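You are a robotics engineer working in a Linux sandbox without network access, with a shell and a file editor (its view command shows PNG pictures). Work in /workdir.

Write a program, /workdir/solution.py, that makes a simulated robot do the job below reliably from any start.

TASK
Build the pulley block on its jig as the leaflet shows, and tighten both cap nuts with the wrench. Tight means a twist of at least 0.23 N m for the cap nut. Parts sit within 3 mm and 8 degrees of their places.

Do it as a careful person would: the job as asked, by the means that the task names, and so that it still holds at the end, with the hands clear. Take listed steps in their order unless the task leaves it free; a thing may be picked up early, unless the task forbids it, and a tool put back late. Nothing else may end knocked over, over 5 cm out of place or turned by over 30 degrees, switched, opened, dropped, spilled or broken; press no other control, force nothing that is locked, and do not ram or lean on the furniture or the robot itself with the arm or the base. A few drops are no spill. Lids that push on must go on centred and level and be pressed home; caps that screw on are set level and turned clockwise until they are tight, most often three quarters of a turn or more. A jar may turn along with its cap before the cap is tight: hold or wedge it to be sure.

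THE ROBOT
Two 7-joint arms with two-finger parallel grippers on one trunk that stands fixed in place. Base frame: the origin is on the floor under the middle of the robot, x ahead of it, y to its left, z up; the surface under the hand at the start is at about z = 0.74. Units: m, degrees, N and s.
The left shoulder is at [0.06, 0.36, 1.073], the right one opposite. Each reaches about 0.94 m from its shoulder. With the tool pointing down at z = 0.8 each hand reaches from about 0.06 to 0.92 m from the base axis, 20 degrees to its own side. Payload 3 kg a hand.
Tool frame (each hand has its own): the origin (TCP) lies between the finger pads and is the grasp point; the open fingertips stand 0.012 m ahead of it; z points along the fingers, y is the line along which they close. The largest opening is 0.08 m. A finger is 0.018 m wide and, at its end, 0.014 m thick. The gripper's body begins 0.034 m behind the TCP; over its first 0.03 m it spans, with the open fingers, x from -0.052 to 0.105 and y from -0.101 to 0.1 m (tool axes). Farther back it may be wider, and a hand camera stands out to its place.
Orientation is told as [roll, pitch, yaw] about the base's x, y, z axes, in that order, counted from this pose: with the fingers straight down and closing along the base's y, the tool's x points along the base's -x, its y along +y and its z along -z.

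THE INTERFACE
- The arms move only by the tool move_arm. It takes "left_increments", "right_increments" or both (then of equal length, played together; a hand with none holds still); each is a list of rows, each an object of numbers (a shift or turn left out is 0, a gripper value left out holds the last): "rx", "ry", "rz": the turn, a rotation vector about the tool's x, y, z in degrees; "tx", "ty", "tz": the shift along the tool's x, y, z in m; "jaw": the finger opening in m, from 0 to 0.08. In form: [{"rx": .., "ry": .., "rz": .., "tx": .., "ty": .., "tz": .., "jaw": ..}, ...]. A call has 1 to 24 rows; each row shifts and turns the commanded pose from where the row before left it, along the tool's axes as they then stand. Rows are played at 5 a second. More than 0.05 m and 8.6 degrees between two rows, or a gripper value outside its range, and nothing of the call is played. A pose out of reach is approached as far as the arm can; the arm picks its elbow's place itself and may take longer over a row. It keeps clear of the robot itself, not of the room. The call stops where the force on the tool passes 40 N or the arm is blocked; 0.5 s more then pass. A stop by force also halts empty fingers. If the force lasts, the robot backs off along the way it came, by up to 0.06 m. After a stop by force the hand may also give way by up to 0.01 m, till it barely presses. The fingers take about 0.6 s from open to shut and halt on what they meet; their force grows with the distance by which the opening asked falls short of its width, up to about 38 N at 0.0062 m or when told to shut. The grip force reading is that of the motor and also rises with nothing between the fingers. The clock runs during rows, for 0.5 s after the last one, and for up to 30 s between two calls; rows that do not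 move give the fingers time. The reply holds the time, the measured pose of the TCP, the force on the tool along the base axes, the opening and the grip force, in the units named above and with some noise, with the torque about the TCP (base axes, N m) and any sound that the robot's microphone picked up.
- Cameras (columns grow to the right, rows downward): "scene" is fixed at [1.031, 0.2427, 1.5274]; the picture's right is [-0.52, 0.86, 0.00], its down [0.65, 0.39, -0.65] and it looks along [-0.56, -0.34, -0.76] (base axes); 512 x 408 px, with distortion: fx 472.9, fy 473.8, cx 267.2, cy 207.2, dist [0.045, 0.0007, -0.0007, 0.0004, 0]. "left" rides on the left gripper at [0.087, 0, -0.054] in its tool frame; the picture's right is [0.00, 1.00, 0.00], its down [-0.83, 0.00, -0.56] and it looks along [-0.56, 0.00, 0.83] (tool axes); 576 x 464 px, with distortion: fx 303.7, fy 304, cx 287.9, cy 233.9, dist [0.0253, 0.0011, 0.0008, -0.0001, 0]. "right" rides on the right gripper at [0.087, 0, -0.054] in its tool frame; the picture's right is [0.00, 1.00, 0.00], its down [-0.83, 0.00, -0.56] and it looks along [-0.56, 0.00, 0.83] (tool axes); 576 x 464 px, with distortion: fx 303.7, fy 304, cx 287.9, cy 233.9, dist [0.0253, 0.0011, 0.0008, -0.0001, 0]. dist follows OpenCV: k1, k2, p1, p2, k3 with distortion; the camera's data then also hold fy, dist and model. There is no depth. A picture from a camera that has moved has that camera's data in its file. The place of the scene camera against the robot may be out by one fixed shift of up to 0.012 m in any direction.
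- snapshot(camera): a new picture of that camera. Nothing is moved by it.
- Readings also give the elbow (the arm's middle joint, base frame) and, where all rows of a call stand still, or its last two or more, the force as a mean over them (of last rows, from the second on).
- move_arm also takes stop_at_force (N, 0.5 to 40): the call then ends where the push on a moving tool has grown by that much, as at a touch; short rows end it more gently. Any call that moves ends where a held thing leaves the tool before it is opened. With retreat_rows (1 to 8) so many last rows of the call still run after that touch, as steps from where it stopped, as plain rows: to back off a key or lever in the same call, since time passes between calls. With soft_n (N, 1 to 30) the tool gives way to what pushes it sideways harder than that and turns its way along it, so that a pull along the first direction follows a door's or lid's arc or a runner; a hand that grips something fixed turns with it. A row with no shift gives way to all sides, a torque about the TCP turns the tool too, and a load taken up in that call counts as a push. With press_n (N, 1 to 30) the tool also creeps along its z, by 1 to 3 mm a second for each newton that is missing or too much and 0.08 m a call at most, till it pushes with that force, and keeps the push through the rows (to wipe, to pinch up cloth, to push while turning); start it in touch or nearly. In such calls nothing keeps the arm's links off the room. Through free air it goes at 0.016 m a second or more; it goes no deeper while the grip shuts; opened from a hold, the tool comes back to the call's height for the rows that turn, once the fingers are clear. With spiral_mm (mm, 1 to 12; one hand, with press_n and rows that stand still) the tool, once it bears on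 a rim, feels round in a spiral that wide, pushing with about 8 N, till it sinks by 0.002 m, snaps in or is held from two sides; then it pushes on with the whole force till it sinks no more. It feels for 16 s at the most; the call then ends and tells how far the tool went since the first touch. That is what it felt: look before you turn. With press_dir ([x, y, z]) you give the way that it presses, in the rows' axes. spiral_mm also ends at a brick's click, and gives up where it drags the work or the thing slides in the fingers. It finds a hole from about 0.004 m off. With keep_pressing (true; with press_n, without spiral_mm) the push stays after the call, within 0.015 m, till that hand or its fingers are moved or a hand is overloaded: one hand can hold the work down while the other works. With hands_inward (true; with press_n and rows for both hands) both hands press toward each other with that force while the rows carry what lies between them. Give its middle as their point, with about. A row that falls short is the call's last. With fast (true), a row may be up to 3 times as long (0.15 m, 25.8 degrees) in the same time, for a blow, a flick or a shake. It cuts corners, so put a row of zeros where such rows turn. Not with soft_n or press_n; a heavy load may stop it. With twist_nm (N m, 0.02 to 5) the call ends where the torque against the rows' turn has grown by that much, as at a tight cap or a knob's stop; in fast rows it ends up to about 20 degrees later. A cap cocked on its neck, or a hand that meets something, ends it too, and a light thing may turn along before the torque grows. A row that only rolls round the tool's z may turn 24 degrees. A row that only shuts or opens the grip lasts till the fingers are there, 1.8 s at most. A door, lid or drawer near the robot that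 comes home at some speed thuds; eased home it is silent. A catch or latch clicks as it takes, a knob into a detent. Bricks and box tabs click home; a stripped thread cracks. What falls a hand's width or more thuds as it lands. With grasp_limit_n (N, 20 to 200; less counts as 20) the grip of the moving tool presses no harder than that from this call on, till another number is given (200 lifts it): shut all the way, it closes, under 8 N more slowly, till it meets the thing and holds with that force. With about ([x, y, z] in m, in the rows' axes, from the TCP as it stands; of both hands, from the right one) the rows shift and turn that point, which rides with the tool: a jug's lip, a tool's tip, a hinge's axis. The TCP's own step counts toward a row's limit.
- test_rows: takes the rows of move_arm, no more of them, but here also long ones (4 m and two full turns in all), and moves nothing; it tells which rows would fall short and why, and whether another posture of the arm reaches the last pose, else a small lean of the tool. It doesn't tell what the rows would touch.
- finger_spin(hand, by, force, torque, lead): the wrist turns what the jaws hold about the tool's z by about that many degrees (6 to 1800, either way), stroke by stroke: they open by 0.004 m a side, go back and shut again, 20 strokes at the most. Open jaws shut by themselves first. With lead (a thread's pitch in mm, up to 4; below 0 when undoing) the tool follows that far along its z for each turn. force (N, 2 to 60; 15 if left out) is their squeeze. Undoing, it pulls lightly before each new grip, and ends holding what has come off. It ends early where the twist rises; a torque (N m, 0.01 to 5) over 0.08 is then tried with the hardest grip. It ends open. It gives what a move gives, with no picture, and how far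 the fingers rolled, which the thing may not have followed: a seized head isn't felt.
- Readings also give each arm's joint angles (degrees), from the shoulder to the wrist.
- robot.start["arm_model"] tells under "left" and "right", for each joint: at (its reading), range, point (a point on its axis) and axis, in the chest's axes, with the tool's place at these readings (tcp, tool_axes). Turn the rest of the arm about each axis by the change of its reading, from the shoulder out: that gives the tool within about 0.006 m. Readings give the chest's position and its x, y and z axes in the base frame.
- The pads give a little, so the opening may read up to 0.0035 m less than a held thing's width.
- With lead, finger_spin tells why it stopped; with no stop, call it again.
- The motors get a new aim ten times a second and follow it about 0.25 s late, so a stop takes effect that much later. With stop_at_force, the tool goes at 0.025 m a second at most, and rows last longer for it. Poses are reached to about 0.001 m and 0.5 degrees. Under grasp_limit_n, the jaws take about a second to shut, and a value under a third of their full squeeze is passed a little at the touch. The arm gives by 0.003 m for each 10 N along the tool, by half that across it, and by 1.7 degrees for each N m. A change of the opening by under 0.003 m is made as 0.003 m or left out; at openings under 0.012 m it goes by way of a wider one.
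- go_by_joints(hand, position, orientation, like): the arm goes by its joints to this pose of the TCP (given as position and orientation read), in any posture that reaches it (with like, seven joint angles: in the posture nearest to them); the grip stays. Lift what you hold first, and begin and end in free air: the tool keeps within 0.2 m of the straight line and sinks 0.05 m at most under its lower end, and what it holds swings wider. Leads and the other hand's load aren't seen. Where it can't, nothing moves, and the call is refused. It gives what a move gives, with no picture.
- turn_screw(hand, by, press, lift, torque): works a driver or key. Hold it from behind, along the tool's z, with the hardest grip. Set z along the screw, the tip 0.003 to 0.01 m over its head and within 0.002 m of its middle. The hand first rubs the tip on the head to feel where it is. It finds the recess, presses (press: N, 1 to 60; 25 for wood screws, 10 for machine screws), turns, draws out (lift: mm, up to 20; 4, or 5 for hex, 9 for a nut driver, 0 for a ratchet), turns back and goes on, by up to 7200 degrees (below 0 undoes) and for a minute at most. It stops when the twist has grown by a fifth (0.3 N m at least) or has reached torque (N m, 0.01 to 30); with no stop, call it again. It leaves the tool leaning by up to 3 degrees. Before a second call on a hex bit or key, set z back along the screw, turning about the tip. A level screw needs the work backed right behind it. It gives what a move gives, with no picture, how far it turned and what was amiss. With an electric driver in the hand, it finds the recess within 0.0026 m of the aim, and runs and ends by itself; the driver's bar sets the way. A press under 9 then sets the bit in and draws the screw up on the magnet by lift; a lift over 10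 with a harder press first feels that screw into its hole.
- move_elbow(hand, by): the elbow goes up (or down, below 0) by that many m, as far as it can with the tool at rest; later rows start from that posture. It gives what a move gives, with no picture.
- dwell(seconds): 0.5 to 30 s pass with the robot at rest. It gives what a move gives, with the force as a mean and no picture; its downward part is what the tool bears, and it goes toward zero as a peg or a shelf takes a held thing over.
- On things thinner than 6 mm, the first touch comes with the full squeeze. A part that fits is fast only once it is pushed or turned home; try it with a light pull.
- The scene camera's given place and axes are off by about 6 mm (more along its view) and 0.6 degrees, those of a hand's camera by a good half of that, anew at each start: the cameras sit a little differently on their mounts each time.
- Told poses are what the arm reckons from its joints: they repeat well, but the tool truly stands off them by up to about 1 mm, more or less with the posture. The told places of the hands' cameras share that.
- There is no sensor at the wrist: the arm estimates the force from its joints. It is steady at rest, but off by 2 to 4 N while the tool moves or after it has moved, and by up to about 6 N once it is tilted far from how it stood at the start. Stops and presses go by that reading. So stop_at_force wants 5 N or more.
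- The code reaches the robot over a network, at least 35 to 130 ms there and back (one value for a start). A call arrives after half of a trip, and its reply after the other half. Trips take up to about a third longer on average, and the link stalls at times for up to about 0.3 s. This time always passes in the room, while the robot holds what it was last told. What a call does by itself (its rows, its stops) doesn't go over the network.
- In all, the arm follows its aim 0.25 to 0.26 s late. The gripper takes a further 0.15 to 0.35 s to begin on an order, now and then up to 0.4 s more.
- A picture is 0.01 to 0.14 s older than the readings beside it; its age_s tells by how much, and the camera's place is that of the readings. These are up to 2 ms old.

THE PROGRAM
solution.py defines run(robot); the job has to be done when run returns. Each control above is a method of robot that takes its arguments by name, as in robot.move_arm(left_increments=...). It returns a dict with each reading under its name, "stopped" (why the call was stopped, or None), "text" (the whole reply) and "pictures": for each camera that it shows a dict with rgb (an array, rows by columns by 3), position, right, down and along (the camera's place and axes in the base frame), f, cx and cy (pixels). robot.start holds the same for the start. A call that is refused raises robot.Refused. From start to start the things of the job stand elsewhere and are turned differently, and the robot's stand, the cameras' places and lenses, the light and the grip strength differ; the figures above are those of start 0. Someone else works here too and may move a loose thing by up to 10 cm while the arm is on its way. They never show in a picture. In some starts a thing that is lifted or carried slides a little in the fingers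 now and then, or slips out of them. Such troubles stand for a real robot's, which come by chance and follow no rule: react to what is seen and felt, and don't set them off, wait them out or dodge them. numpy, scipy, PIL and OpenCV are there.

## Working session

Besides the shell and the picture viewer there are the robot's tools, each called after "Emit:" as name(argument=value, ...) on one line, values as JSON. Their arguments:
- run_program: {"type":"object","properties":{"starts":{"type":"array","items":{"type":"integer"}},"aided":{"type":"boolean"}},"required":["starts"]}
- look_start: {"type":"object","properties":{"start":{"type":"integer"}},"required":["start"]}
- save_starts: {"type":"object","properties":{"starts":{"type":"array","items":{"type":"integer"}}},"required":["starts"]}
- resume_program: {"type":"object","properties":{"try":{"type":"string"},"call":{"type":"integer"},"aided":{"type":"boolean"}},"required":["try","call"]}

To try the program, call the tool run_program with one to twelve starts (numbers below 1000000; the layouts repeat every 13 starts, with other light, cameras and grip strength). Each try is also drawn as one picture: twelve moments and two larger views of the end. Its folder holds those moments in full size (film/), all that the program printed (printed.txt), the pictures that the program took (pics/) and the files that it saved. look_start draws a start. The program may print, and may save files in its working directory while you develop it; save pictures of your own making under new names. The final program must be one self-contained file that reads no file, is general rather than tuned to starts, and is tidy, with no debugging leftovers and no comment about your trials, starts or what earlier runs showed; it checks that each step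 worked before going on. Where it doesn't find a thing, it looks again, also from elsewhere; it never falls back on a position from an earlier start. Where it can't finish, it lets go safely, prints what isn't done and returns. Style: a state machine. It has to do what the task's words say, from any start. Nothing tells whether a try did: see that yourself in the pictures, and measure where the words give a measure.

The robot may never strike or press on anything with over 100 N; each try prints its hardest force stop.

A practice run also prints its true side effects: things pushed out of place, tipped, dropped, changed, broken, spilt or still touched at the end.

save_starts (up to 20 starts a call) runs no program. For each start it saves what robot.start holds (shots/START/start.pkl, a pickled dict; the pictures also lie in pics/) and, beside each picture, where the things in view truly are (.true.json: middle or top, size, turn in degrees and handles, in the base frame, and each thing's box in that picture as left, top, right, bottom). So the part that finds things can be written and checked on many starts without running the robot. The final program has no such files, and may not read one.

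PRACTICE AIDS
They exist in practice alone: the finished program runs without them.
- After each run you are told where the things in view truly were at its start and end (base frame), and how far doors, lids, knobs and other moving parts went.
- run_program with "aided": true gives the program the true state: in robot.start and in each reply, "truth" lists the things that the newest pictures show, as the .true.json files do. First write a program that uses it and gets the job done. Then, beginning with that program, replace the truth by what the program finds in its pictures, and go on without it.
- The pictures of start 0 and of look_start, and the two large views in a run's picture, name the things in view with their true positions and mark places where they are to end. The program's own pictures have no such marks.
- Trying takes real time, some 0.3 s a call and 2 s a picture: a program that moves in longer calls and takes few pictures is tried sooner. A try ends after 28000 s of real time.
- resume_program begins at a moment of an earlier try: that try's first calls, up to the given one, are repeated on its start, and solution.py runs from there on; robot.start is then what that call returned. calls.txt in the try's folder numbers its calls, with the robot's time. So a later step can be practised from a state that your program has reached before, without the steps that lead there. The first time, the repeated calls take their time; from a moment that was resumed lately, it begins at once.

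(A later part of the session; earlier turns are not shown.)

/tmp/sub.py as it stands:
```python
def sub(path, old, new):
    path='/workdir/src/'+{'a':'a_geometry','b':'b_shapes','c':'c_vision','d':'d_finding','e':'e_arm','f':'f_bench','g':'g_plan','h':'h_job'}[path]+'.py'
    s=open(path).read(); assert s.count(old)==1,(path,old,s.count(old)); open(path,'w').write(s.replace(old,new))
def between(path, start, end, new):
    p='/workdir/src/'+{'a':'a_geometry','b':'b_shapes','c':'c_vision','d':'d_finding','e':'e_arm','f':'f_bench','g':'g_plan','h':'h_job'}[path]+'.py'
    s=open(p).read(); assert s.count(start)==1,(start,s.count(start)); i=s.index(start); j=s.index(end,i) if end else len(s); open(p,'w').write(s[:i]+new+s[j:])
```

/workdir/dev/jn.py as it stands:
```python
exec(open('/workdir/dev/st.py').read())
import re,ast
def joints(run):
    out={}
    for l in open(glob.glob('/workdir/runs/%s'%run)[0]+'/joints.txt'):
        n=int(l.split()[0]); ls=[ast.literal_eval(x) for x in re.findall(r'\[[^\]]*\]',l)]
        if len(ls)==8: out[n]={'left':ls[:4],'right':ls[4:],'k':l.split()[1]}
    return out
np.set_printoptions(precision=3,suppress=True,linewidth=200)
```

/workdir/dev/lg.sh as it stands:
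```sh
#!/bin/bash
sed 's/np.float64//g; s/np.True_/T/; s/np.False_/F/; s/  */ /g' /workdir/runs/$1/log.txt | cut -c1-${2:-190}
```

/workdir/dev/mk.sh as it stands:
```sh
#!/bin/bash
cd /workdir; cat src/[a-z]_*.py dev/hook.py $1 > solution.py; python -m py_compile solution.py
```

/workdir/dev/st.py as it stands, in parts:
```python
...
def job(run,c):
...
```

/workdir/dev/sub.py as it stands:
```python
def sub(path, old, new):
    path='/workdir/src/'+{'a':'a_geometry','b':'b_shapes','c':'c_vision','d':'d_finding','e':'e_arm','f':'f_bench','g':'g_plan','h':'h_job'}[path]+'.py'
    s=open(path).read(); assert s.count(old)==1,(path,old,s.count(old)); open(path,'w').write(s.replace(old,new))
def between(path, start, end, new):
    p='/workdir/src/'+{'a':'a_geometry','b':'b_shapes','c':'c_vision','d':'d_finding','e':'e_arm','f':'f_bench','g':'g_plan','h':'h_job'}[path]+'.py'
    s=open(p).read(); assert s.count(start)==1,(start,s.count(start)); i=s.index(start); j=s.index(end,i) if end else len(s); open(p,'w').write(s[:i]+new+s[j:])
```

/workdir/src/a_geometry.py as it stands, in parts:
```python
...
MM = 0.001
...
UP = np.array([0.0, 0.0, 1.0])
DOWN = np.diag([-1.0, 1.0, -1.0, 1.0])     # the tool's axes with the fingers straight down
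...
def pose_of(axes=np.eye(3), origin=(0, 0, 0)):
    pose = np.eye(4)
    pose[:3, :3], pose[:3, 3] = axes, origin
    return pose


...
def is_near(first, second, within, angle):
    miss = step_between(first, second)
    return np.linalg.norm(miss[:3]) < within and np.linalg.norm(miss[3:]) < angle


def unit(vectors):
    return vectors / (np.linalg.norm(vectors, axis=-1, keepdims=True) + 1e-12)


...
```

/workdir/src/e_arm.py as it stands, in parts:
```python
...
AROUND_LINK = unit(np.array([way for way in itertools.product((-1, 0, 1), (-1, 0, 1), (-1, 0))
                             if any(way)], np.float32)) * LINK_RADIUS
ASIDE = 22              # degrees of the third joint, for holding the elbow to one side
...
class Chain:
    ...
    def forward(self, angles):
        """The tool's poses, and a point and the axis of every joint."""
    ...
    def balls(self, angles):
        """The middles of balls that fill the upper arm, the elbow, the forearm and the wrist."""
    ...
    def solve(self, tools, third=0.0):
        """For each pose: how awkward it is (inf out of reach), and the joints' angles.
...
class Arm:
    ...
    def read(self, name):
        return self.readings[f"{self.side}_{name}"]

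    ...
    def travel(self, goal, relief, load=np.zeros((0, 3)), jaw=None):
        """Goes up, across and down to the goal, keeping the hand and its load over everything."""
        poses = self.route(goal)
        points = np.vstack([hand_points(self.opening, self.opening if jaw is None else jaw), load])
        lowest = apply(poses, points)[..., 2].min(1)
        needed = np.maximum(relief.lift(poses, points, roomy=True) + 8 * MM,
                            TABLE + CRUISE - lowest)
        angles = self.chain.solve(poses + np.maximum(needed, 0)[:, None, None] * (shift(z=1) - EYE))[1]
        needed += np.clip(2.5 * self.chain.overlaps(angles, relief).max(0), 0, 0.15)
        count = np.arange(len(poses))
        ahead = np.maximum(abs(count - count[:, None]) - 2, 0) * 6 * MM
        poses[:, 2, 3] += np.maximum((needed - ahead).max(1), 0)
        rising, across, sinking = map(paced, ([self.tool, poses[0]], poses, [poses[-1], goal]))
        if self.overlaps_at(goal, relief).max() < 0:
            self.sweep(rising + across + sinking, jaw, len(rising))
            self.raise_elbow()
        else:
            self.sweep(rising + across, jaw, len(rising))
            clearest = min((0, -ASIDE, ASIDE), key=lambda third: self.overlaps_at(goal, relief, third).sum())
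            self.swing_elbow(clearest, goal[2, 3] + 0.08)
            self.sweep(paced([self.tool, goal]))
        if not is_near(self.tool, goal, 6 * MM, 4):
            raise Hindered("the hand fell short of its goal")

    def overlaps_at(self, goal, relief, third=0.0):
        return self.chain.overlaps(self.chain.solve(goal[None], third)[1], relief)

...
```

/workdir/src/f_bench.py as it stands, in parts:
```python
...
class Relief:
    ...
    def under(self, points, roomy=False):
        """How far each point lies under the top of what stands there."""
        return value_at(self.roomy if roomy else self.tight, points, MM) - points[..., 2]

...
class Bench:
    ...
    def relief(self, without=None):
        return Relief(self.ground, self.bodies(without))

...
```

```bash
cd /workdir; grep -c leant runs/033*/log.txt; grep -h "leant\|blocked\|out of reach" runs/033*/log.txt | cut -c1-200; grep -n "MB" runs/033*/log.txt | cut -c1-100; bash dev/lg.sh 033_start32 170 | grep -B8 -A14 EXC; for r in runs/033*; do grep "^[A-Z]" $r/log.txt | awk '{printf "%s ", substr($1,1,4)} END {print ""}'; grep -c go_by $r/joints.txt; done
```

```text
runs/033_start32/log.txt:0
runs/033_start33/log.txt:0
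runs/033_start35/log.txt:0
runs/033_start37/log.txt:0
runs/033_start32/log.txt:6:   cpu 50.92 MB 487
runs/033_start32/log.txt:128:   cpu 34.58 MB 507
runs/033_start33/log.txt:6:   cpu 44.6 MB 488
runs/033_start35/log.txt:6:   cpu 40.45 MB 492
runs/033_start37/log.txt:6:   cpu 39.64 MB 492
 hand v87 [-0. -0.22 0.01] mid [-0. 0.06 -0.05] sh 0.36 w 20.9 true[0, 0, 1] y76.0 t0
MOUNT collar call 299 t700 v88
 hand v88 [0.07 0.25 0. ] mid [-0.05 0.07 -0.22] sh 0.43 w 20.9 true[0, 0, 0] y-89.0 t0
 feel short -0.05 (553.9 19.6 63.9 y-134.6 t179.5) [-0.8 -0.6 0.9]
 hand v89 [-0.03 -0.01 -0.01] mid [ 0.01 -0.13 0.17] sh 0.27 w 20.9 true[0, 0, 1] y-89.0 t0
CHECK collar call 307 t718 v90
 stud v91 [ 0.11 0.11 1.04 0.7 1.02 -0. ] sh 0.58 true[0, 0, 1] y-89.0 t4
INSPECT cheek plate call 311 t727 v92
 EXC Hindered('the hand fell short of its goal') 
RECOVER cheek plate call 313 t734 v92
SURVEY call 315 t737 v92
 loose [('late', 290, 182), ('ench', 335, -40), (' nut', 624, 136), (' nut', 541, 140)]
 cpu 34.58 MB 507
INSPECT cheek plate call 332 t768 v100
 seen v102 [('(289.5 182.7 9.8 y2.0 t0.1)', 'true[-1, -1, 0] y-178.0 t0')]
 plan ('right', '(289.5 182.7 16.8 y-178.0 t180.0)', (1.8), T) 
PICK cheek plate call 343 t824 v103
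 refine v103 [ 0.03 -0.54 -0.11] [ 0.19 -0.11 -0.04] sh 0.86 true[-1, 0, 0] y-178.0 t0
 feel short -0.39 (289.6 181.7 15.9 y-177.7 t179.6) [ 1. -0.6 2.6]
 hand v104 [-0.11 -0.06 -0.11] mid [ 0.01 -0.32 0.24] sh 0.85 w 57.4 true[0, 0, 0] y-178.0 t0
MOUNT cheek plate call 355 t846 v105
 hand v105 [-0.05 0.08 0. ] mid [ 0.01 -0.02 -0.01] sh 0.81 w 57.4 true[0, 0, 1] y0.0 t0
 feel short -0.25 (590.1 19.8 68.6 y0.0 t179.3) [0.5 0.5 0.3]
PREP SURV INSP PICK STAG INSP PICK STAG INSP PICK MOUN CHEC INSP PICK MOUN CHEC INSP PICK MOUN CHEC INSP PICK MOUN CHEC INSP PICK MOUN CHEC INSP PICK MOUN CHEC INSP PICK MOUN CHEC INSP RECO SURV INSP PICK MOUN CHEC INSP PICK STAG INSP PICK MOUN CHEC SPIN INSP PICK MOUN CHEC SPIN INSP PICK FIT TIGH LIFT LIFT LIFT FIT TIGH LIFT LIFT LIFT PUT_ INSP FINI 
5
PREP SURV INSP PICK STAG INSP PICK STAG INSP PICK MOUN CHEC INSP PICK MOUN CHEC INSP PICK MOUN CHEC INSP PICK MOUN CHEC INSP PICK MOUN CHEC INSP PICK MOUN CHEC INSP PICK MOUN CHEC INSP PICK MOUN CHEC INSP PICK MOUN CHEC SPIN INSP PICK STAG INSP PICK MOUN CHEC SPIN INSP PICK STAG INSP PICK FIT TIGH LIFT LIFT LIFT FIT TIGH LIFT LIFT LIFT PUT_ INSP FINI 
6
PREP SURV INSP PICK MOUN CHEC INSP PICK MOUN CHEC INSP PICK MOUN CHEC INSP PICK MOUN CHEC INSP PICK MOUN CHEC INSP PICK MOUN CHEC INSP PICK MOUN CHEC INSP PICK MOUN CHEC INSP PICK MOUN CHEC SPIN INSP PICK MOUN CHEC SPIN INSP PICK FIT TIGH LIFT LIFT LIFT FIT TIGH LIFT LIFT LIFT PUT_ INSP FINI 
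2
PREP SURV INSP PICK MOUN CHEC INSP PICK MOUN CHEC INSP PICK MOUN CHEC INSP PICK MOUN CHEC INSP PICK MOUN CHEC INSP PICK MOUN CHEC INSP PICK MOUN CHEC INSP PICK MOUN CHEC INSP PICK MOUN CHEC SPIN INSP PICK MOUN CHEC SPIN INSP PICK FIT TIGH LIFT LIFT LIFT FIT TIGH LIFT LIFT LIFT FIT TIGH LIFT LIFT LIFT PUT_ INSP FINI 
0
```

View /workdir/runs/033_start33/film.png

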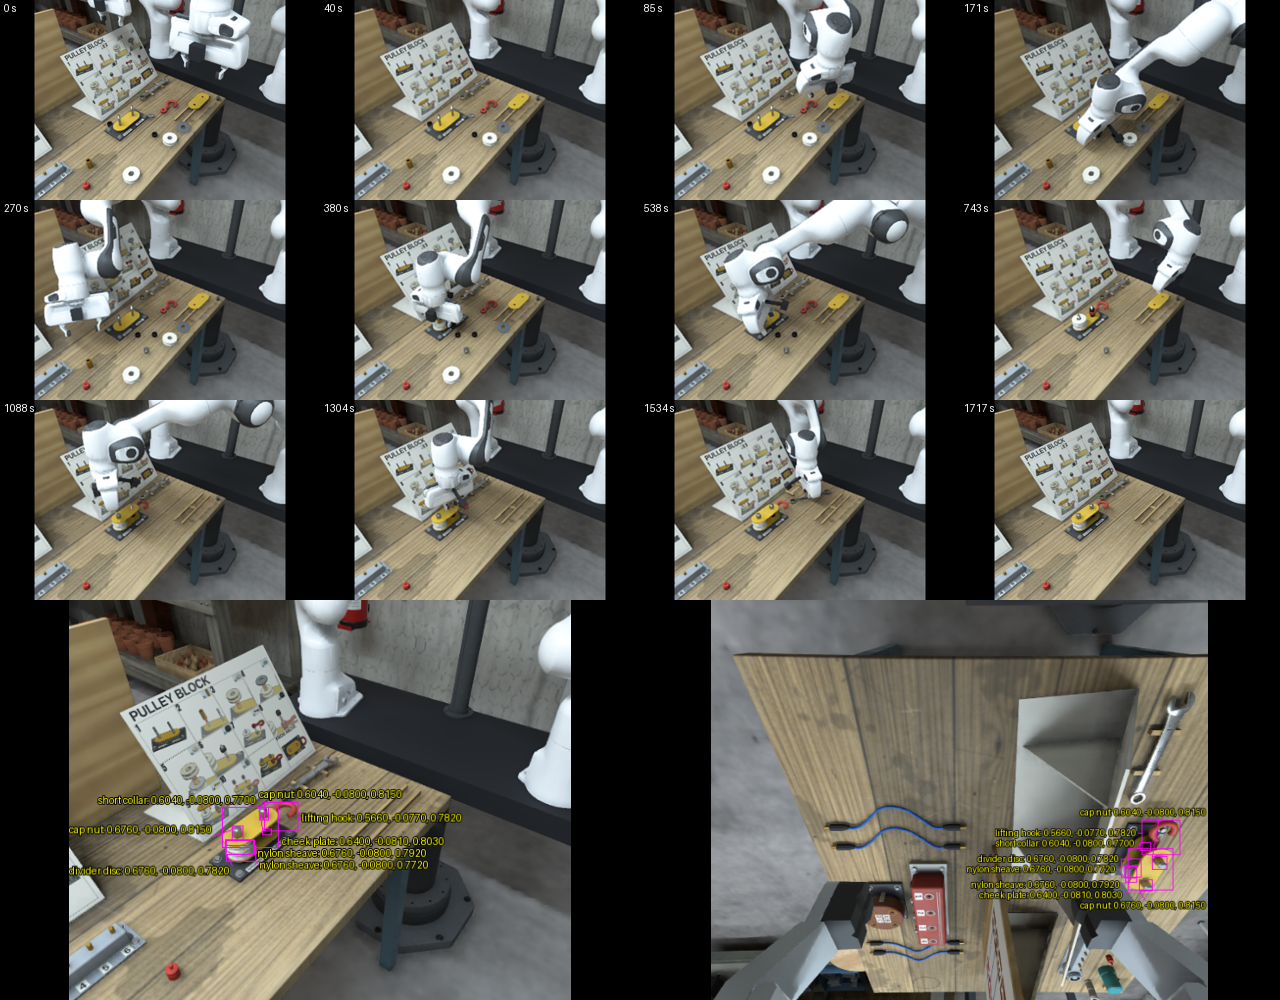

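```bash
cd /workdir && grep -E "^(30[8-9]|31[0-6]|33[2-9]|34[0-5]) " runs/033_start32/joints.txt | cut -c1-260; sed -n 310,316p runs/033_start32/calls.txt | cut -c1-200; cat > /tmp/t1.py <<'EOF'
exec(open('/workdir/dev/jn.py').read())
def swivel(ch,A):
    T,P,X=ch.forward(A); s=P[:,0]; ax=unit(P[:,5]-s); e=P[:,3]-s; e=unit(e-ax*np.sum(e*ax,1,keepdims=True)); up=unit(UP-ax*ax[:,2:]); 
    return np.degrees(np.arctan2(np.sum(np.cross(up,e)*ax,1),np.sum(up*e,1)))
for d in sorted(glob.glob('/workdir/runs/%s*'%sys.argv[1])):
    run=d.split('/')[-1]; J=joints(run); c=sorted(glob.glob(d+'/c*.pkl'))[1]; j=job(run,int(c[-8:-4])); R=j.bench.relief()
    for arm in j.arms:
        ns=[n for n in J if np.linalg.norm(np.array(J[n][arm.side][0])-arm.home[:3,3])>0.02]
        A=np.array([J[n][arm.side][2] for n in ns],float)
        sw=swivel(arm.chain,A)*(1 if arm.side=='right' else -1)
        ov=R.under(arm.chain.balls(A)[:,:,None]+AROUND_LINK,roomy=True).max(2)
        print(run,arm.side,'outward swivel',np.percentile(sw,[0,5,25,50,75,95,100]).round(0),'flipped',(A[:,2]>90).sum())
        last=-9
        for k in np.flatnonzero(ov.max(1)>-0.02):
            if ns[k]-last>3: print('    ',ns[k],J[ns[k]][arm.side][:3],'sw %.0f real %.3f ball %d'%(sw[k],ov[k].max(),ov[k].argmax()))
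            last=ns[k]
EOF
cp /tmp/t1.py dev/swv.py; python dev/swv.py 033
```

```text
308 move_arm [0.5675, 0.0105, 0.8677] [0.3, 0.0, -34.3] [32.0, 27.4, 2.7, 112.7, -2.4, 40.0, 1.9] [0.2431, 0.2411, 1.316] [0.2716, -0.501, 1.1507] [0.0, 0.2, 0.0] [-40.9, -58.0, 5.0, 153.0, 4.2, 85.1, -38.6] [-0.1049, -0.208, 1.31]
310 move_arm [0.5426, 0.0087, 0.8683] [0.0, 0.1, -139.4] [15.4, 26.3, 21.0, 116.9, -14.6, 39.2, -93.6] [0.254, 0.2761, 1.3219] [0.2716, -0.501, 1.1507] [0.0, 0.2, 0.0] [-40.9, -58.0, 5.0, 153.0, 4.2, 85.1, -38.6] [-0.1049, -0.208, 1.31]
312 move_arm [0.2736, 0.5037, 1.1464] [-0.2, 0.2, -0.4] [-30.1, -57.2, -2.7, 153.4, -2.2, 84.0, -31.7] [-0.133, 0.2519, 1.314] [0.2717, -0.5009, 1.1507] [0.0, 0.2, 0.0] [-40.9, -58.0, 5.0, 153.0, 4.2, 85.1, -38.6] [-0.1049, -0.208, 1.31]
313 move_arm [0.2736, 0.5037, 1.1464] [-0.2, 0.2, -0.4] [-30.1, -57.2, -2.7, 153.4, -2.2, 84.0, -31.7] [-0.133, 0.2519, 1.314] [0.2717, -0.501, 1.1507] [0.0, 0.2, 0.0] [-40.9, -58.0, 5.0, 153.0, 4.2, 85.1, -38.6] [-0.1049, -0.208, 1.31]
314 move_arm [0.2736, 0.5037, 1.1464] [-0.2, 0.2, -0.4] [-30.1, -57.2, -2.7, 153.4, -2.2, 84.0, -31.7] [-0.133, 0.2519, 1.314] [0.2717, -0.501, 1.1507] [0.0, 0.2, 0.0] [-40.9, -58.0, 5.0, 153.0, 4.2, 85.1, -38.6] [-0.1049, -0.208, 1.31]
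315 move_arm [0.2733, 0.5037, 1.1874] [-0.2, 0.2, -0.4] [-29.8, -56.0, -2.7, 146.8, -2.1, 89.3, -31.6] [-0.129, 0.2561, 1.3179] [0.2717, -0.501, 1.1507] [0.0, 0.2, 0.0] [-40.9, -58.0, 5.0, 153.0, 4.2, 85.1, -38.6] [-0.1049, -0.208, 1.31]
316 move_arm [0.2272, 0.0358, 0.9277] [0.3, 14.9, -137.0] [20.7, -21.7, 50.1, 158.5, 3.7, 41.1, -72.0] [-0.0261, 0.3249, 1.3861] [0.2717, -0.5011, 1.1507] [0.0, 0.2, 0.0] [-40.9, -57.9, 5.0, 153.0, 4.2, 85.1, -38.6] [-0.1049, -0.208, 1.31]
333 move_arm [0.2692, 0.4998, 1.1498] [0.1, -0.2, 0.1] [-49.6, -59.9, 10.7, 153.4, 9.3, 85.8, -44.7] [-0.0791, 0.1731, 1.302] [0.2719, -0.501, 1.1507] [0.0, 0.2, 0.0] [-40.8, -57.9, 5.0, 153.0, 4.1, 85.0, -38.5] [-0.1051, -0.208, 1.3109]
334 move_arm [0.2692, 0.4998, 1.1498] [0.1, -0.2, 0.1] [-49.6, -59.9, 10.7, 153.4, 9.3, 85.8, -44.7] [-0.0791, 0.1731, 1.302] [0.2719, -0.501, 1.1507] [0.0, 0.2, 0.0] [-40.8, -57.9, 5.0, 153.0, 4.1, 85.0, -38.5] [-0.1051, -0.208, 1.3109]
335 go_by_joints [0.2691, 0.5001, 1.1497] [0.1, -0.2, 0.1] [-49.6, -59.8, 10.7, 153.4, 9.3, 85.8, -44.8] [-0.0791, 0.1731, 1.302] [0.2717, -0.5013, 1.1509] [0.1, 0.1, 0.0] [-0.6, -63.1, -21.7, 152.0, -19.2, 89.6, -10.6] [-0.1881, -0.388, 1.2839]
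336 move_arm [0.2691, 0.5003, 1.1498] [0.1, -0.2, 0.1] [-49.6, -59.8, 10.7, 153.4, 9.3, 85.8, -44.8] [-0.0791, 0.1731, 1.302] [0.3136, 0.1614, 0.8585] [-0.2, 14.6, 6.6] [36.2, 29.5, 26.3, 114.0, -1.3, 48.1, 54.8] [0.216, -0.2, 1.3121]
337 move_arm [0.2692, 0.5001, 1.1497] [0.1, -0.2, 0.1] [-49.6, -59.8, 10.7, 153.4, 9.3, 85.8, -44.7] [-0.0791, 0.1731, 1.302] [0.3159, 0.1848, 0.8482] [0.0, 15.2, 7.1] [38.1, 34.0, 25.7, 108.5, -2.3, 49.4, 55.6] [0.2251, -0.1851, 1.2939]
339 move_arm [0.2691, 0.5001, 1.1498] [0.1, -0.2, 0.1] [-49.6, -59.8, 10.6, 153.4, 9.3, 85.8, -44.7] [-0.0791, 0.1731, 1.302] [0.2895, 0.1819, 0.8534] [-0.2, 0.3, 96.8] [32.1, 30.9, 35.5, 117.7, -28.2, 39.9, -10.8] [0.221, -0.2029, 1.31]
341 move_arm [0.2691, 0.5001, 1.1498] [0.1, -0.2, 0.1] [-49.6, -59.8, 10.6, 153.4, 9.3, 85.8, -44.7] [-0.0791, 0.1731, 1.302] [0.2893, 0.1815, 0.8541] [-0.3, -0.1, -172.7] [18.1, 38.3, 50.5, 116.8, -42.3, 44.8, -92.9] [0.266, -0.2261, 1.2881]
342 move_elbow [0.269, 0.5002, 1.1498] [0.1, -0.2, 0.1] [-49.6, -59.8, 10.7, 153.4, 9.3, 85.8, -44.7] [-0.0791, 0.1731, 1.302] [0.2896, 0.1818, 0.854] [-0.4, -0.1, -172.7] [43.3, 27.4, 23.8, 118.8, -17.4, 36.9, -108.7] [0.1921, -0.1898, 1.3189]
344 move_arm [0.2691, 0.5001, 1.1497] [0.1, -0.2, 0.1] [-49.5, -59.8, 10.6, 153.4, 9.3, 85.8, -44.7] [-0.0791, 0.1731, 1.302] [0.2887, 0.1822, 0.8092] [-0.1, 0.0, 21.1] [77.1, 31.1, -9.7, 118.2, 9.4, 31.5, 39.7] [0.125, -0.1359, 1.3021]
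345 move_arm [0.2691, 0.5002, 1.1498] [0.1, -0.2, 0.1] [-49.5, -59.8, 10.6, 153.4, 9.2, 85.8, -44.7] [-0.0791, 0.1731, 1.302] [0.2889, 0.1816, 0.7777] [-0.1, 0.0, 1.8] [79.4, 35.5, -11.5, 117.1, 14.0, 28.8, 55.8] [0.122, -0.1179, 1.2832]
310 727.5 s move_arm
311 727.6 s snapshot
312 733.6 s move_arm
313 734.4 s move_arm
314 735.8 s move_arm
315 737.9 s move_arm
316 743.5 s move_arm
033_start32 left outward swivel [-24.  -4.   3.  10.  17.  26.  37.] flipped 0
033_start32 right outward swivel [-7. -7.  3.  8. 15. 23. 29.] flipped 0
033_start33 left outward swivel [-19. -10.  -0.   8.  19.  27.  38.] flipped 0
033_start33 right outward swivel [-26. -24.  -9.  -0.   8.  20.  28.] flipped 0
     113 [[0.8621, -0.0359, 0.7694], [-0.3, 30.0, -165.3], [22.1, 77.1, -0.1, 48.6, -7.7, 24.7, -166.5]] sw -0 real -0.010 ball 2
033_start35 left outward swivel [-17. -14.   1.   9.  16.  28.  62.] flipped 0
033_start35 right outward swivel [-27. -25.  -8.  -3.   5.  17.  36.] flipped 0
033_start37 left outward swivel [-1. -0.  3.  5. 11. 17. 19.] flipped 0
033_start37 right outward swivel [-22. -10.  -0.   6.  17.  24.  34.] flipped 0
```

```bash
cd /workdir && cat > /tmp/t1.py <<'EOF'
exec(open('/workdir/dev/jn.py').read())
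J=joints('033_start33'); cs=sorted(glob.glob('/workdir/runs/033_start33/c*.pkl')); j=job('033_start33',int(cs[2][-8:-4])); R=j.bench.relief(); arm=j.arms[1]
for n in range(92,120):
  if n in J:
    a=np.array([J[n]['right'][2]],float)
    print(n,J[n]['k'],J[n]['right'][0],J[n]['right'][1],J[n]['right'][2], '%.3f'%R.under(arm.chain.balls(a)[:,:,None]+AROUND_LINK,roomy=True).max())
for n in (108,113):
  if n in J:
    g=arm.chain.forward(np.array([J[n]['right'][2]],float))[0][0]
    for t in (0,-22,22): print(n,t,arm.overlaps_at(g,R,t).ravel())
EOF
python /tmp/t1.py
```

```text
92 move_arm [0.2732, -0.5006, 1.1491] [0.0, 0.3, 0.4] [-21.9, -58.1, -7.9, 153.0, -6.8, 85.1, -25.8] -0.159
93 move_arm [0.2735, -0.5006, 1.1491] [0.0, 0.3, 0.4] [-21.9, -58.1, -7.9, 153.0, -6.8, 85.1, -25.8] -0.159
94 move_arm [0.2733, -0.5006, 1.1492] [0.0, 0.3, 0.4] [-21.9, -58.1, -7.9, 153.0, -6.8, 85.1, -25.8] -0.159
95 move_arm [0.2731, -0.5006, 1.1502] [0.0, 0.3, 0.4] [-21.9, -58.0, -7.9, 152.8, -6.8, 85.3, -25.8] -0.159
96 go_by_joints [0.2727, -0.5004, 1.1501] [0.0, 0.3, 0.4] [0.2, -63.1, -22.0, 152.0, -19.5, 89.6, -10.3] -0.095
97 move_arm [0.7925, -0.0507, 0.8904] [-0.6, -14.0, -21.4] [25.6, 52.8, -1.4, 67.1, -12.1, 51.4, 53.2] -0.163
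98 move_arm [0.8286, -0.0198, 0.8707] [0.2, -14.9, -23.1] [26.6, 73.3, -1.7, 33.0, -10.6, 64.2, 53.2] -0.075
100 move_arm [0.8251, -0.0875, 0.8567] [-0.4, -29.7, 52.1] [-4.5, 58.5, 30.3, 77.5, -12.3, 25.6, -34.6] -0.068
102 move_arm [0.8176, -0.0145, 0.8488] [-0.2, 29.8, 156.8] [18.0, 63.4, 16.8, 58.8, -51.6, 48.2, -101.7] -0.080
103 move_arm [0.8179, -0.0146, 0.9005] [-0.2, 29.8, 156.8] [17.3, 58.4, 18.1, 60.6, -49.8, 51.2, -103.8] -0.102
104 go_by_joints [0.8175, -0.0138, 0.9008] [-0.1, 29.7, 156.7] [41.3, 58.7, -22.3, 63.0, -7.5, 42.8, -119.7] -0.220
105 move_arm [0.8189, -0.0156, 0.8192] [0.2, 30.1, 157.3] [39.9, 67.2, -21.3, 59.5, -8.7, 38.0, -116.9] -0.138
107 move_arm [0.8619, -0.0367, 0.9263] [-0.3, 30.0, -165.2] [22.7, 56.9, -0.8, 62.1, -5.5, 31.2, -168.5] -0.119
108 move_arm [0.8632, -0.0359, 0.8028] [0.2, 30.1, -165.0] [22.6, 71.8, -0.8, 53.4, -7.6, 25.1, -166.5] -0.044
110 move_arm [0.8626, -0.0348, 0.8033] [-0.3, 30.0, -165.3] [22.3, 71.7, -0.3, 53.5, -7.3, 25.2, -166.7] -0.044
111 move_arm [0.8625, -0.0363, 0.8037] [0.2, 30.2, -164.5] [22.3, 71.4, -0.4, 54.2, -7.6, 24.7, -167.1] -0.046
112 move_arm [0.8623, -0.0361, 0.8036] [-0.3, 30.0, -165.3] [22.2, 71.4, -0.3, 54.0, -7.4, 25.0, -166.7] -0.043
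113 move_arm [0.8621, -0.0359, 0.7694] [-0.3, 30.0, -165.3] [22.1, 77.1, -0.1, 48.6, -7.7, 24.7, -166.5] -0.010
114 move_arm [0.8621, -0.0359, 0.7695] [-0.3, 30.0, -165.3] [22.1, 77.1, -0.2, 48.6, -7.7, 24.7, -166.5] -0.010
115 move_arm [0.8619, -0.036, 0.7811] [-0.3, 30.0, -165.3] [22.1, 74.9, 0.0, 51.0, -7.9, 24.6, -166.4] -0.022
117 move_arm [0.68, -0.0757, 0.8676] [0.5, 30.2, 91.9] [54.2, 51.5, -31.9, 79.4, -1.9, 69.2, -61.2] -0.228
118 move_arm [0.6766, -0.0767, 0.8544] [-0.3, 30.7, 89.6] [54.3, 52.5, -31.8, 79.8, -1.6, 68.6, -58.9] -0.215
108 0 [-0.076 -0.017 -0.1    0.048]
108 -22 [-0.099 -0.095 -0.099  0.014]
108 22 [-0.01   0.017 -0.078  0.083]
113 0 [-0.039  0.013 -0.067  0.07 ]
113 -22 [-0.066 -0.061 -0.066  0.041]
113 22 [ 0.021  0.046 -0.044  0.102]
```

```bash
cd /workdir && cat >> /tmp/t1.py <<'EOF'
print()
for dx in (-0.002,0,0.002):
    g=pose_of(Rotation.from_euler('xyz',[0,30,-165],degrees=True).as_matrix(),[0.8625+dx,-0.036,0.8035])@DOWN
    for t in (0,-22,22): print(t,arm.overlaps_at(g,R,t).ravel(),arm.chain.solve(g[None],t))
EOF
python /tmp/t1.py | tail -9; bash dev/lg.sh 033_start33 | sed -n 22,36p
```

```text
0 [-0.081 -0.023 -0.101  0.051] (array([0.117]), array([[  22.104,   70.855,    0.   ,   55.095,   -8.576,   24.477, -166.036]]))
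-22 [-0.044 -0.044 -0.044  0.009] (array([0.227]), array([[  35.051,   73.533,  -22.   ,   54.045,   27.011,   26.416, -182.443]]))
22 [-0.016  0.012 -0.078  0.091] (array([0.239]), array([[   9.842,   73.768,   22.   ,   52.717,  -41.212,   29.242, -152.461]]))
0 [-0.077 -0.019 -0.101  0.05 ] (array([0.14]), array([[  22.074,   71.491,    0.   ,   53.893,   -8.36 ,   25.034, -166.293]]))
-22 [-0.099 -0.096 -0.099  0.012] (array([0.256]), array([[  34.724,   74.123,  -22.   ,   52.857,   26.742,   26.935, -182.146]]))
22 [-0.012  0.015 -0.078  0.086] (array([0.269]), array([[  10.076,   74.364,   22.   ,   51.558,  -40.711,   29.664, -153.095]]))
0 [-0.071 -0.015 -0.1    0.047] (array([0.166]), array([[  22.044,   72.157,    0.   ,   52.634,   -8.146,   25.618, -166.549]]))
-22 [-0.099 -0.092 -0.099  0.015] (array([0.288]), array([[  34.383,   74.742,  -22.   ,   51.613,   26.466,   27.477, -181.836]]))
22 [-0.008  0.018 -0.078  0.083] (array([0.302]), array([[  10.323,   74.988,   22.   ,   50.341,  -40.2  ,   30.109, -153.744]]))
 feel short 0.19 (545.5 -28.1 13.2 y117.5 t179.8) [0.5 0.2 0.5]
 hand v27 [-0. -0.03 0.5 ] mid [ 0.04 -0.1 0.24] sh 0.68 w 18.3 true[1, 0, 0] y-172.0 t90
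STAGE cap nut call 86 t225 v28
 hand v28 [-0.08 -0.04 -0.06] mid [-0.01 -0.01 -0.02] sh 0.59 w 18.3 true[1, 1, 0] y-107.0 t90
 feel short 1.29 (700.1 79.4 13.3 y45.0 t179.8) [0. 0. 1.3]
INSPECT sleeve call 92 t242 v29
 seen v31 [('(864.9 -35.1 0.1 y0.0 t0.1)', 'true[-1, 0, 0] y-52.0 t0')]
 plan ('right', '(862.5 -35.8 29.4 y15.0 t150.0)', (6.5), T) 
PICK sleeve call 106 t280 v32
 refine v32 [ 0.08 0.46 -0.01] [ 0.02 0.17 -0. ] sh 0.61 true[-1, 0, 0] y-52.0 t0
 feel short 0.46 (862.1 -35.9 29.4 y14.7 t150.0) [-0.1 0.5 0. ]
 hand v33 [-0.05 -0.29 -0.08] mid [ 0.03 -0.1 0.02] sh 0.64 w 17.4 true[-1, 0, 0] y-53.0 t0
MOUNT sleeve call 116 t298 v34
 hand v34 [ 0.02 -0.11 -0.06] mid [ 0.01 -0.07 0. ] sh 0.65 w 17.4 true[-1, 1, 1] y-158.0 t1
 feel short -0.06 (676.5 -77.2 54.3 y-90.5 t149.3) [-2.2 -0.2 1.1]
```

```bash
cd /workdir && cat > /tmp/e1.py <<'EOF'
exec(open('/workdir/dev/sub.py').read())
sub('e','''            clearest = min((0, -ASIDE, ASIDE), key=lambda third: self.overlaps_at(goal, relief, third).sum())
''','''            clearest = min((0, -ASIDE, ASIDE),
                           key=lambda third: self.overlaps_at(goal, relief, third).clip(-0.04).sum())
''')
sub('e','is_near(self.tool, goal, 6 * MM, 4)','is_near(self.tool, goal, 12 * MM, 5)')
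EOF
python /tmp/e1.py; bash dev/mk.sh
```

```text
(no output)
```

Emit:
run_program(starts=[38,29,34,36,27], aided=true)

```text
start 38: the program ran to its end; ended at 1623 s after 555 calls; force stops 0; side effects: none; picture: runs/034_start38/film.png
truly, at the start (base frame, m): long axle sleeve middle [0.709, -0.033, 0.758], turned -6.0 degrees; nylon sheave middle [0.742, 0.046, 0.748], turned -168.0 degrees; short collar middle [0.835, 0.005, 0.746], turned 101.0 degrees; nylon sheave middle [0.527, 0.129, 0.748], turned 179.0 degrees; short collar middle [0.672, 0.123, 0.746], turned 87.0 degrees; divider disc middle [0.414, 0.185, 0.751], turned -179.0 degrees; cheek plate middle [0.289, 0.221, 0.749], turned 177.0 degrees; lifting hook middle [0.321, 0.072, 0.747], turned 110.0 degrees; cap nut middle [0.737, 0.182, 0.748], turned 69.0 degrees; cap nut middle [0.533, 0.221, 0.748], turned -102.0 degrees; leaflet middle [0.487, -0.208, 0.873], turned 179.0 degrees; wrench middle [0.335, -0.04, 0.755], turned -180.0 degrees; red dripper middle [0.87, 0.12, 0.754], turned 180.0 degrees
truly, at the end (base frame, m): nylon sheave middle [0.626, 0.02, 0.792], turned 12.0 degrees; nylon sheave middle [0.626, 0.02, 0.772], turned 2.0 degrees; divider disc middle [0.626, 0.02, 0.782], turned 17.0 degrees; cheek plate middle [0.59, 0.02, 0.803], turned 179.0 degrees; lifting hook middle [0.516, 0.023, 0.782], turned 179.0 degrees; cap nut middle [0.626, 0.02, 0.815], turned 49.0 degrees; cap nut middle [0.554, 0.02, 0.815], turned 80.0 degrees
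the first sheave on the sleeve: stopped in row 5 (left hand): the held thing left the tool; the commanded pose is now the measured one
The pulley block is built and both nuts are tight.

start 29: the program ran to its end; ended at 2244 s after 850 calls; force stops 2, the hardest at 40 N; side effects: none; picture: runs/034_start29/film.png
truly, at the start (base frame, m): long axle sleeve middle [0.722, 0.214, 0.758], turned 71.0 degrees; nylon sheave middle [0.592, 0.149, 0.748], turned -110.0 degrees; short collar middle [0.586, -0.047, 0.746], turned -149.0 degrees; nylon sheave middle [0.831, 0.2, 0.748], turned 38.0 degrees; short collar middle [0.566, 0.223, 0.746], turned -124.0 degrees; divider disc middle [0.416, 0.146, 0.748], turned 180.0 degrees; cheek plate middle [0.263, 0.148, 0.749], turned -179.0 degrees; lifting hook middle [0.429, 0.053, 0.747], turned 0.0 degrees; cap nut middle [0.753, 0.027, 0.748], turned 13.0 degrees; cap nut middle [0.848, -0.003, 0.748], turned 90.0 degrees; leaflet middle [0.429, -0.204, 0.873], turned -174.0 degrees; wrench middle [0.335, -0.04, 0.755], turned -180.0 degrees
truly, at the end (base frame, m): long axle sleeve middle [0.626, 0.02, 0.782], turned -94.0 degrees; nylon sheave middle [0.626, 0.02, 0.772], turned 72.0 degrees; short collar middle [0.554, 0.02, 0.77], turned 116.0 degrees; nylon sheave middle [0.626, 0.02, 0.792], turned -141.0 degrees; short collar middle [0.554, 0.02, 0.796], turned -139.0 degrees; divider disc middle [0.627, 0.02, 0.782], turned -49.0 degrees; cheek plate middle [0.269, 0.135, 0.747], turned 176.0 degrees; lifting hook middle [0.516, 0.024, 0.78], turned 178.0 degrees; cap nut middle [0.753, 0.027, 0.748], turned 13.0 degrees; cap nut middle [0.5, 0.139, 0.749], turned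 105.0 degrees
the sleeve on its stud: stopped in row 5 (left hand): the held thing left the tool; the commanded pose is now the measured one
the cheek plate on both studs: stopped in row 4 (right hand): the held thing left the tool; the commanded pose is now the measured one
the cheek plate on both studs: the hand met something on its way down to the cheek plate
the cheek plate on both studs: the hand met something on its way down to the cheek plate
the cheek plate on both studs: the hand met something on its way down to the cheek plate
the cheek plate on both studs: the hand met something on its way down to the cheek plate
the cheek plate on both studs: the hand met something on its way down to the cheek plate
the cheek plate on both studs: the hand met something on its way down to the cheek plate
the cheek plate on both studs: the hand met something on its way down to the cheek plate
the cheek plate on both studs: the hand met something on its way down to the cheek plate
the cheek plate on both studs: the hand met something on its way down to the cheek plate
the cheek plate on both studs: the hand met something on its way down to the cheek plate
the cheek plate on both studs: the hand met something on its way down to the cheek plate
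the cheek plate on both studs: the hand met something on its way down to the cheek plate
the cheek plate on both studs: the hand met something on its way down to the cheek plate
Not done: the cheek plate on both studs
Not done: a cap nut over the sheaves
Not done: a cap nut over the hook
Not done: tightening the nut over the hook
Not done: tightening the nut over the sheaves
Not done: the wrench back in its place

start 34: the program ran to its end; ended at 1536 s after 533 calls; force stops 0; side effects: none; picture: runs/034_start34/film.png
truly, at the start (base frame, m): long axle sleeve middle [0.695, -0.076, 0.758], turned -53.0 degrees; nylon sheave middle [0.871, -0.13, 0.748], turned -174.0 degrees; short collar middle [0.559, -0.054, 0.746], turned 104.0 degrees; nylon sheave middle [0.708, -0.004, 0.748], turned -96.0 degrees; short collar middle [0.797, -0.033, 0.746], turned -149.0 degrees; divider disc middle [0.399, -0.078, 0.741], turned -178.0 degrees; cheek plate middle [0.34, 0.035, 0.752], turned 180.0 degrees; lifting hook middle [0.486, -0.086, 0.747], turned 91.0 degrees; cap nut middle [0.622, -0.064, 0.748], turned 51.0 degrees; cap nut middle [0.781, 0.034, 0.748], turned -81.0 degrees; leaflet middle [0.512, -0.333, 0.873], turned 178.0 degrees; wrench middle [0.385, -0.19, 0.755], turned -180.0 degrees
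truly, at the end (base frame, m): long axle sleeve middle [0.676, -0.13, 0.782], turned 171.0 degrees; nylon sheave middle [0.676, -0.13, 0.792], turned 6.0 degrees; short collar middle [0.604, -0.13, 0.77], turned -81.0 degrees; nylon sheave middle [0.676, -0.13, 0.772], turned 84.0 degrees; divider disc middle [0.676, -0.13, 0.782], turned -178.0 degrees; cheek plate middle [0.64, -0.13, 0.803], turned -1.0 degrees; lifting hook middle [0.566, -0.128, 0.782], turned -179.0 degrees; cap nut middle [0.676, -0.13, 0.815], turned -72.0 degrees; cap nut middle [0.604, -0.13, 0.815], turned 74.0 degrees; leaflet middle [0.512, -0.333, 0.873], turned 178.0 degrees
The pulley block is built and both nuts are tight.

start 36: the program ran to its end; ended at 1843 s after 636 calls; force stops 0; side effects: none; picture: runs/034_start36/film.png
truly, at the start (base frame, m): long axle sleeve middle [0.747, 0.075, 0.758], turned 33.0 degrees; nylon sheave middle [0.747, 0.152, 0.748], turned 14.0 degrees; short collar middle [0.815, 0.098, 0.746], turned 77.0 degrees; nylon sheave middle [0.592, 0.091, 0.748], turned 97.0 degrees; short collar middle [0.678, 0.095, 0.746], turned -84.0 degrees; divider disc middle [0.573, 0.218, 0.749], turned 175.0 degrees; cheek plate middle [0.429, 0.184, 0.752], turned 178.0 degrees; lifting hook middle [0.469, 0.046, 0.747], turned 2.0 degrees; cap nut middle [0.854, 0.217, 0.748], turned 3.0 degrees; cap nut middle [0.899, 0.108, 0.748], turned -85.0 degrees; leaflet middle [0.618, -0.213, 0.873], turned -169.0 degrees; wrench middle [0.485, -0.04, 0.755], turned -180.0 degrees
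truly, at the end (base frame, m): nylon sheave middle [0.777, 0.02, 0.792], turned -119.0 degrees; nylon sheave middle [0.776, 0.02, 0.772], turned 97.0 degrees; short collar middle [0.704, 0.02, 0.77], turned 140.0 degrees; divider disc middle [0.777, 0.019, 0.782], turned 84.0 degrees; cheek plate middle [0.74, 0.02, 0.803], turned -1.0 degrees; lifting hook middle [0.666, 0.024, 0.782], turned 178.0 degrees; cap nut middle [0.704, 0.02, 0.815], turned 84.0 degrees; cap nut middle [0.776, 0.02, 0.815], turned 57.0 degrees
tightening the nut over the hook: the hand met something on its way down to the wrench
The pulley block is built and both nuts are tight.

start 27: the program ran to its end; ended at 1502 s after 493 calls; force stops 0; side effects: none; picture: runs/034_start27/film.png
truly, at the start (base frame, m): long axle sleeve middle [0.875, -0.053, 0.758], turned -159.0 degrees; nylon sheave middle [0.749, 0.01, 0.748], turned -25.0 degrees; short collar middle [0.545, -0.227, 0.746], turned 81.0 degrees; nylon sheave middle [0.627, -0.055, 0.748], turned 159.0 degrees; short collar middle [0.675, -0.233, 0.746], turned -40.0 degrees; divider disc middle [0.502, 0.0, 0.748], turned 175.0 degrees; cheek plate middle [0.34, 0.035, 0.752], turned 180.0 degrees; lifting hook middle [0.414, -0.098, 0.747], turned -162.0 degrees; cap nut middle [0.547, 0.092, 0.748], turned -121.0 degrees; cap nut middle [0.572, 0.044, 0.748], turned -176.0 degrees; leaflet middle [0.506, -0.37, 0.873], turned -177.0 degrees; wrench middle [0.385, -0.19, 0.755], turned -180.0 degrees
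truly, at the end (base frame, m): nylon sheave middle [0.676, -0.13, 0.792], turned 155.0 degrees; nylon sheave middle [0.676, -0.13, 0.772], turned -21.0 degrees; short collar middle [0.604, -0.13, 0.77], turned 150.0 degrees; divider disc middle [0.676, -0.13, 0.782], turned 40.0 degrees; cheek plate middle [0.64, -0.131, 0.803], turned 0.0 degrees; lifting hook middle [0.566, -0.129, 0.782], turned -178.0 degrees; cap nut middle [0.604, -0.13, 0.815], turned 78.0 degrees; cap nut middle [0.676, -0.13, 0.815], turned -84.0 degrees; leaflet middle [0.507, -0.367, 0.873], turned -178.0 degrees
a cap nut over the sheaves: stopped in row 22 (right hand): the arm was blocked (forearm on something outside); the commanded pose is now the measured one
The pulley block is built and both nuts are tight.
```

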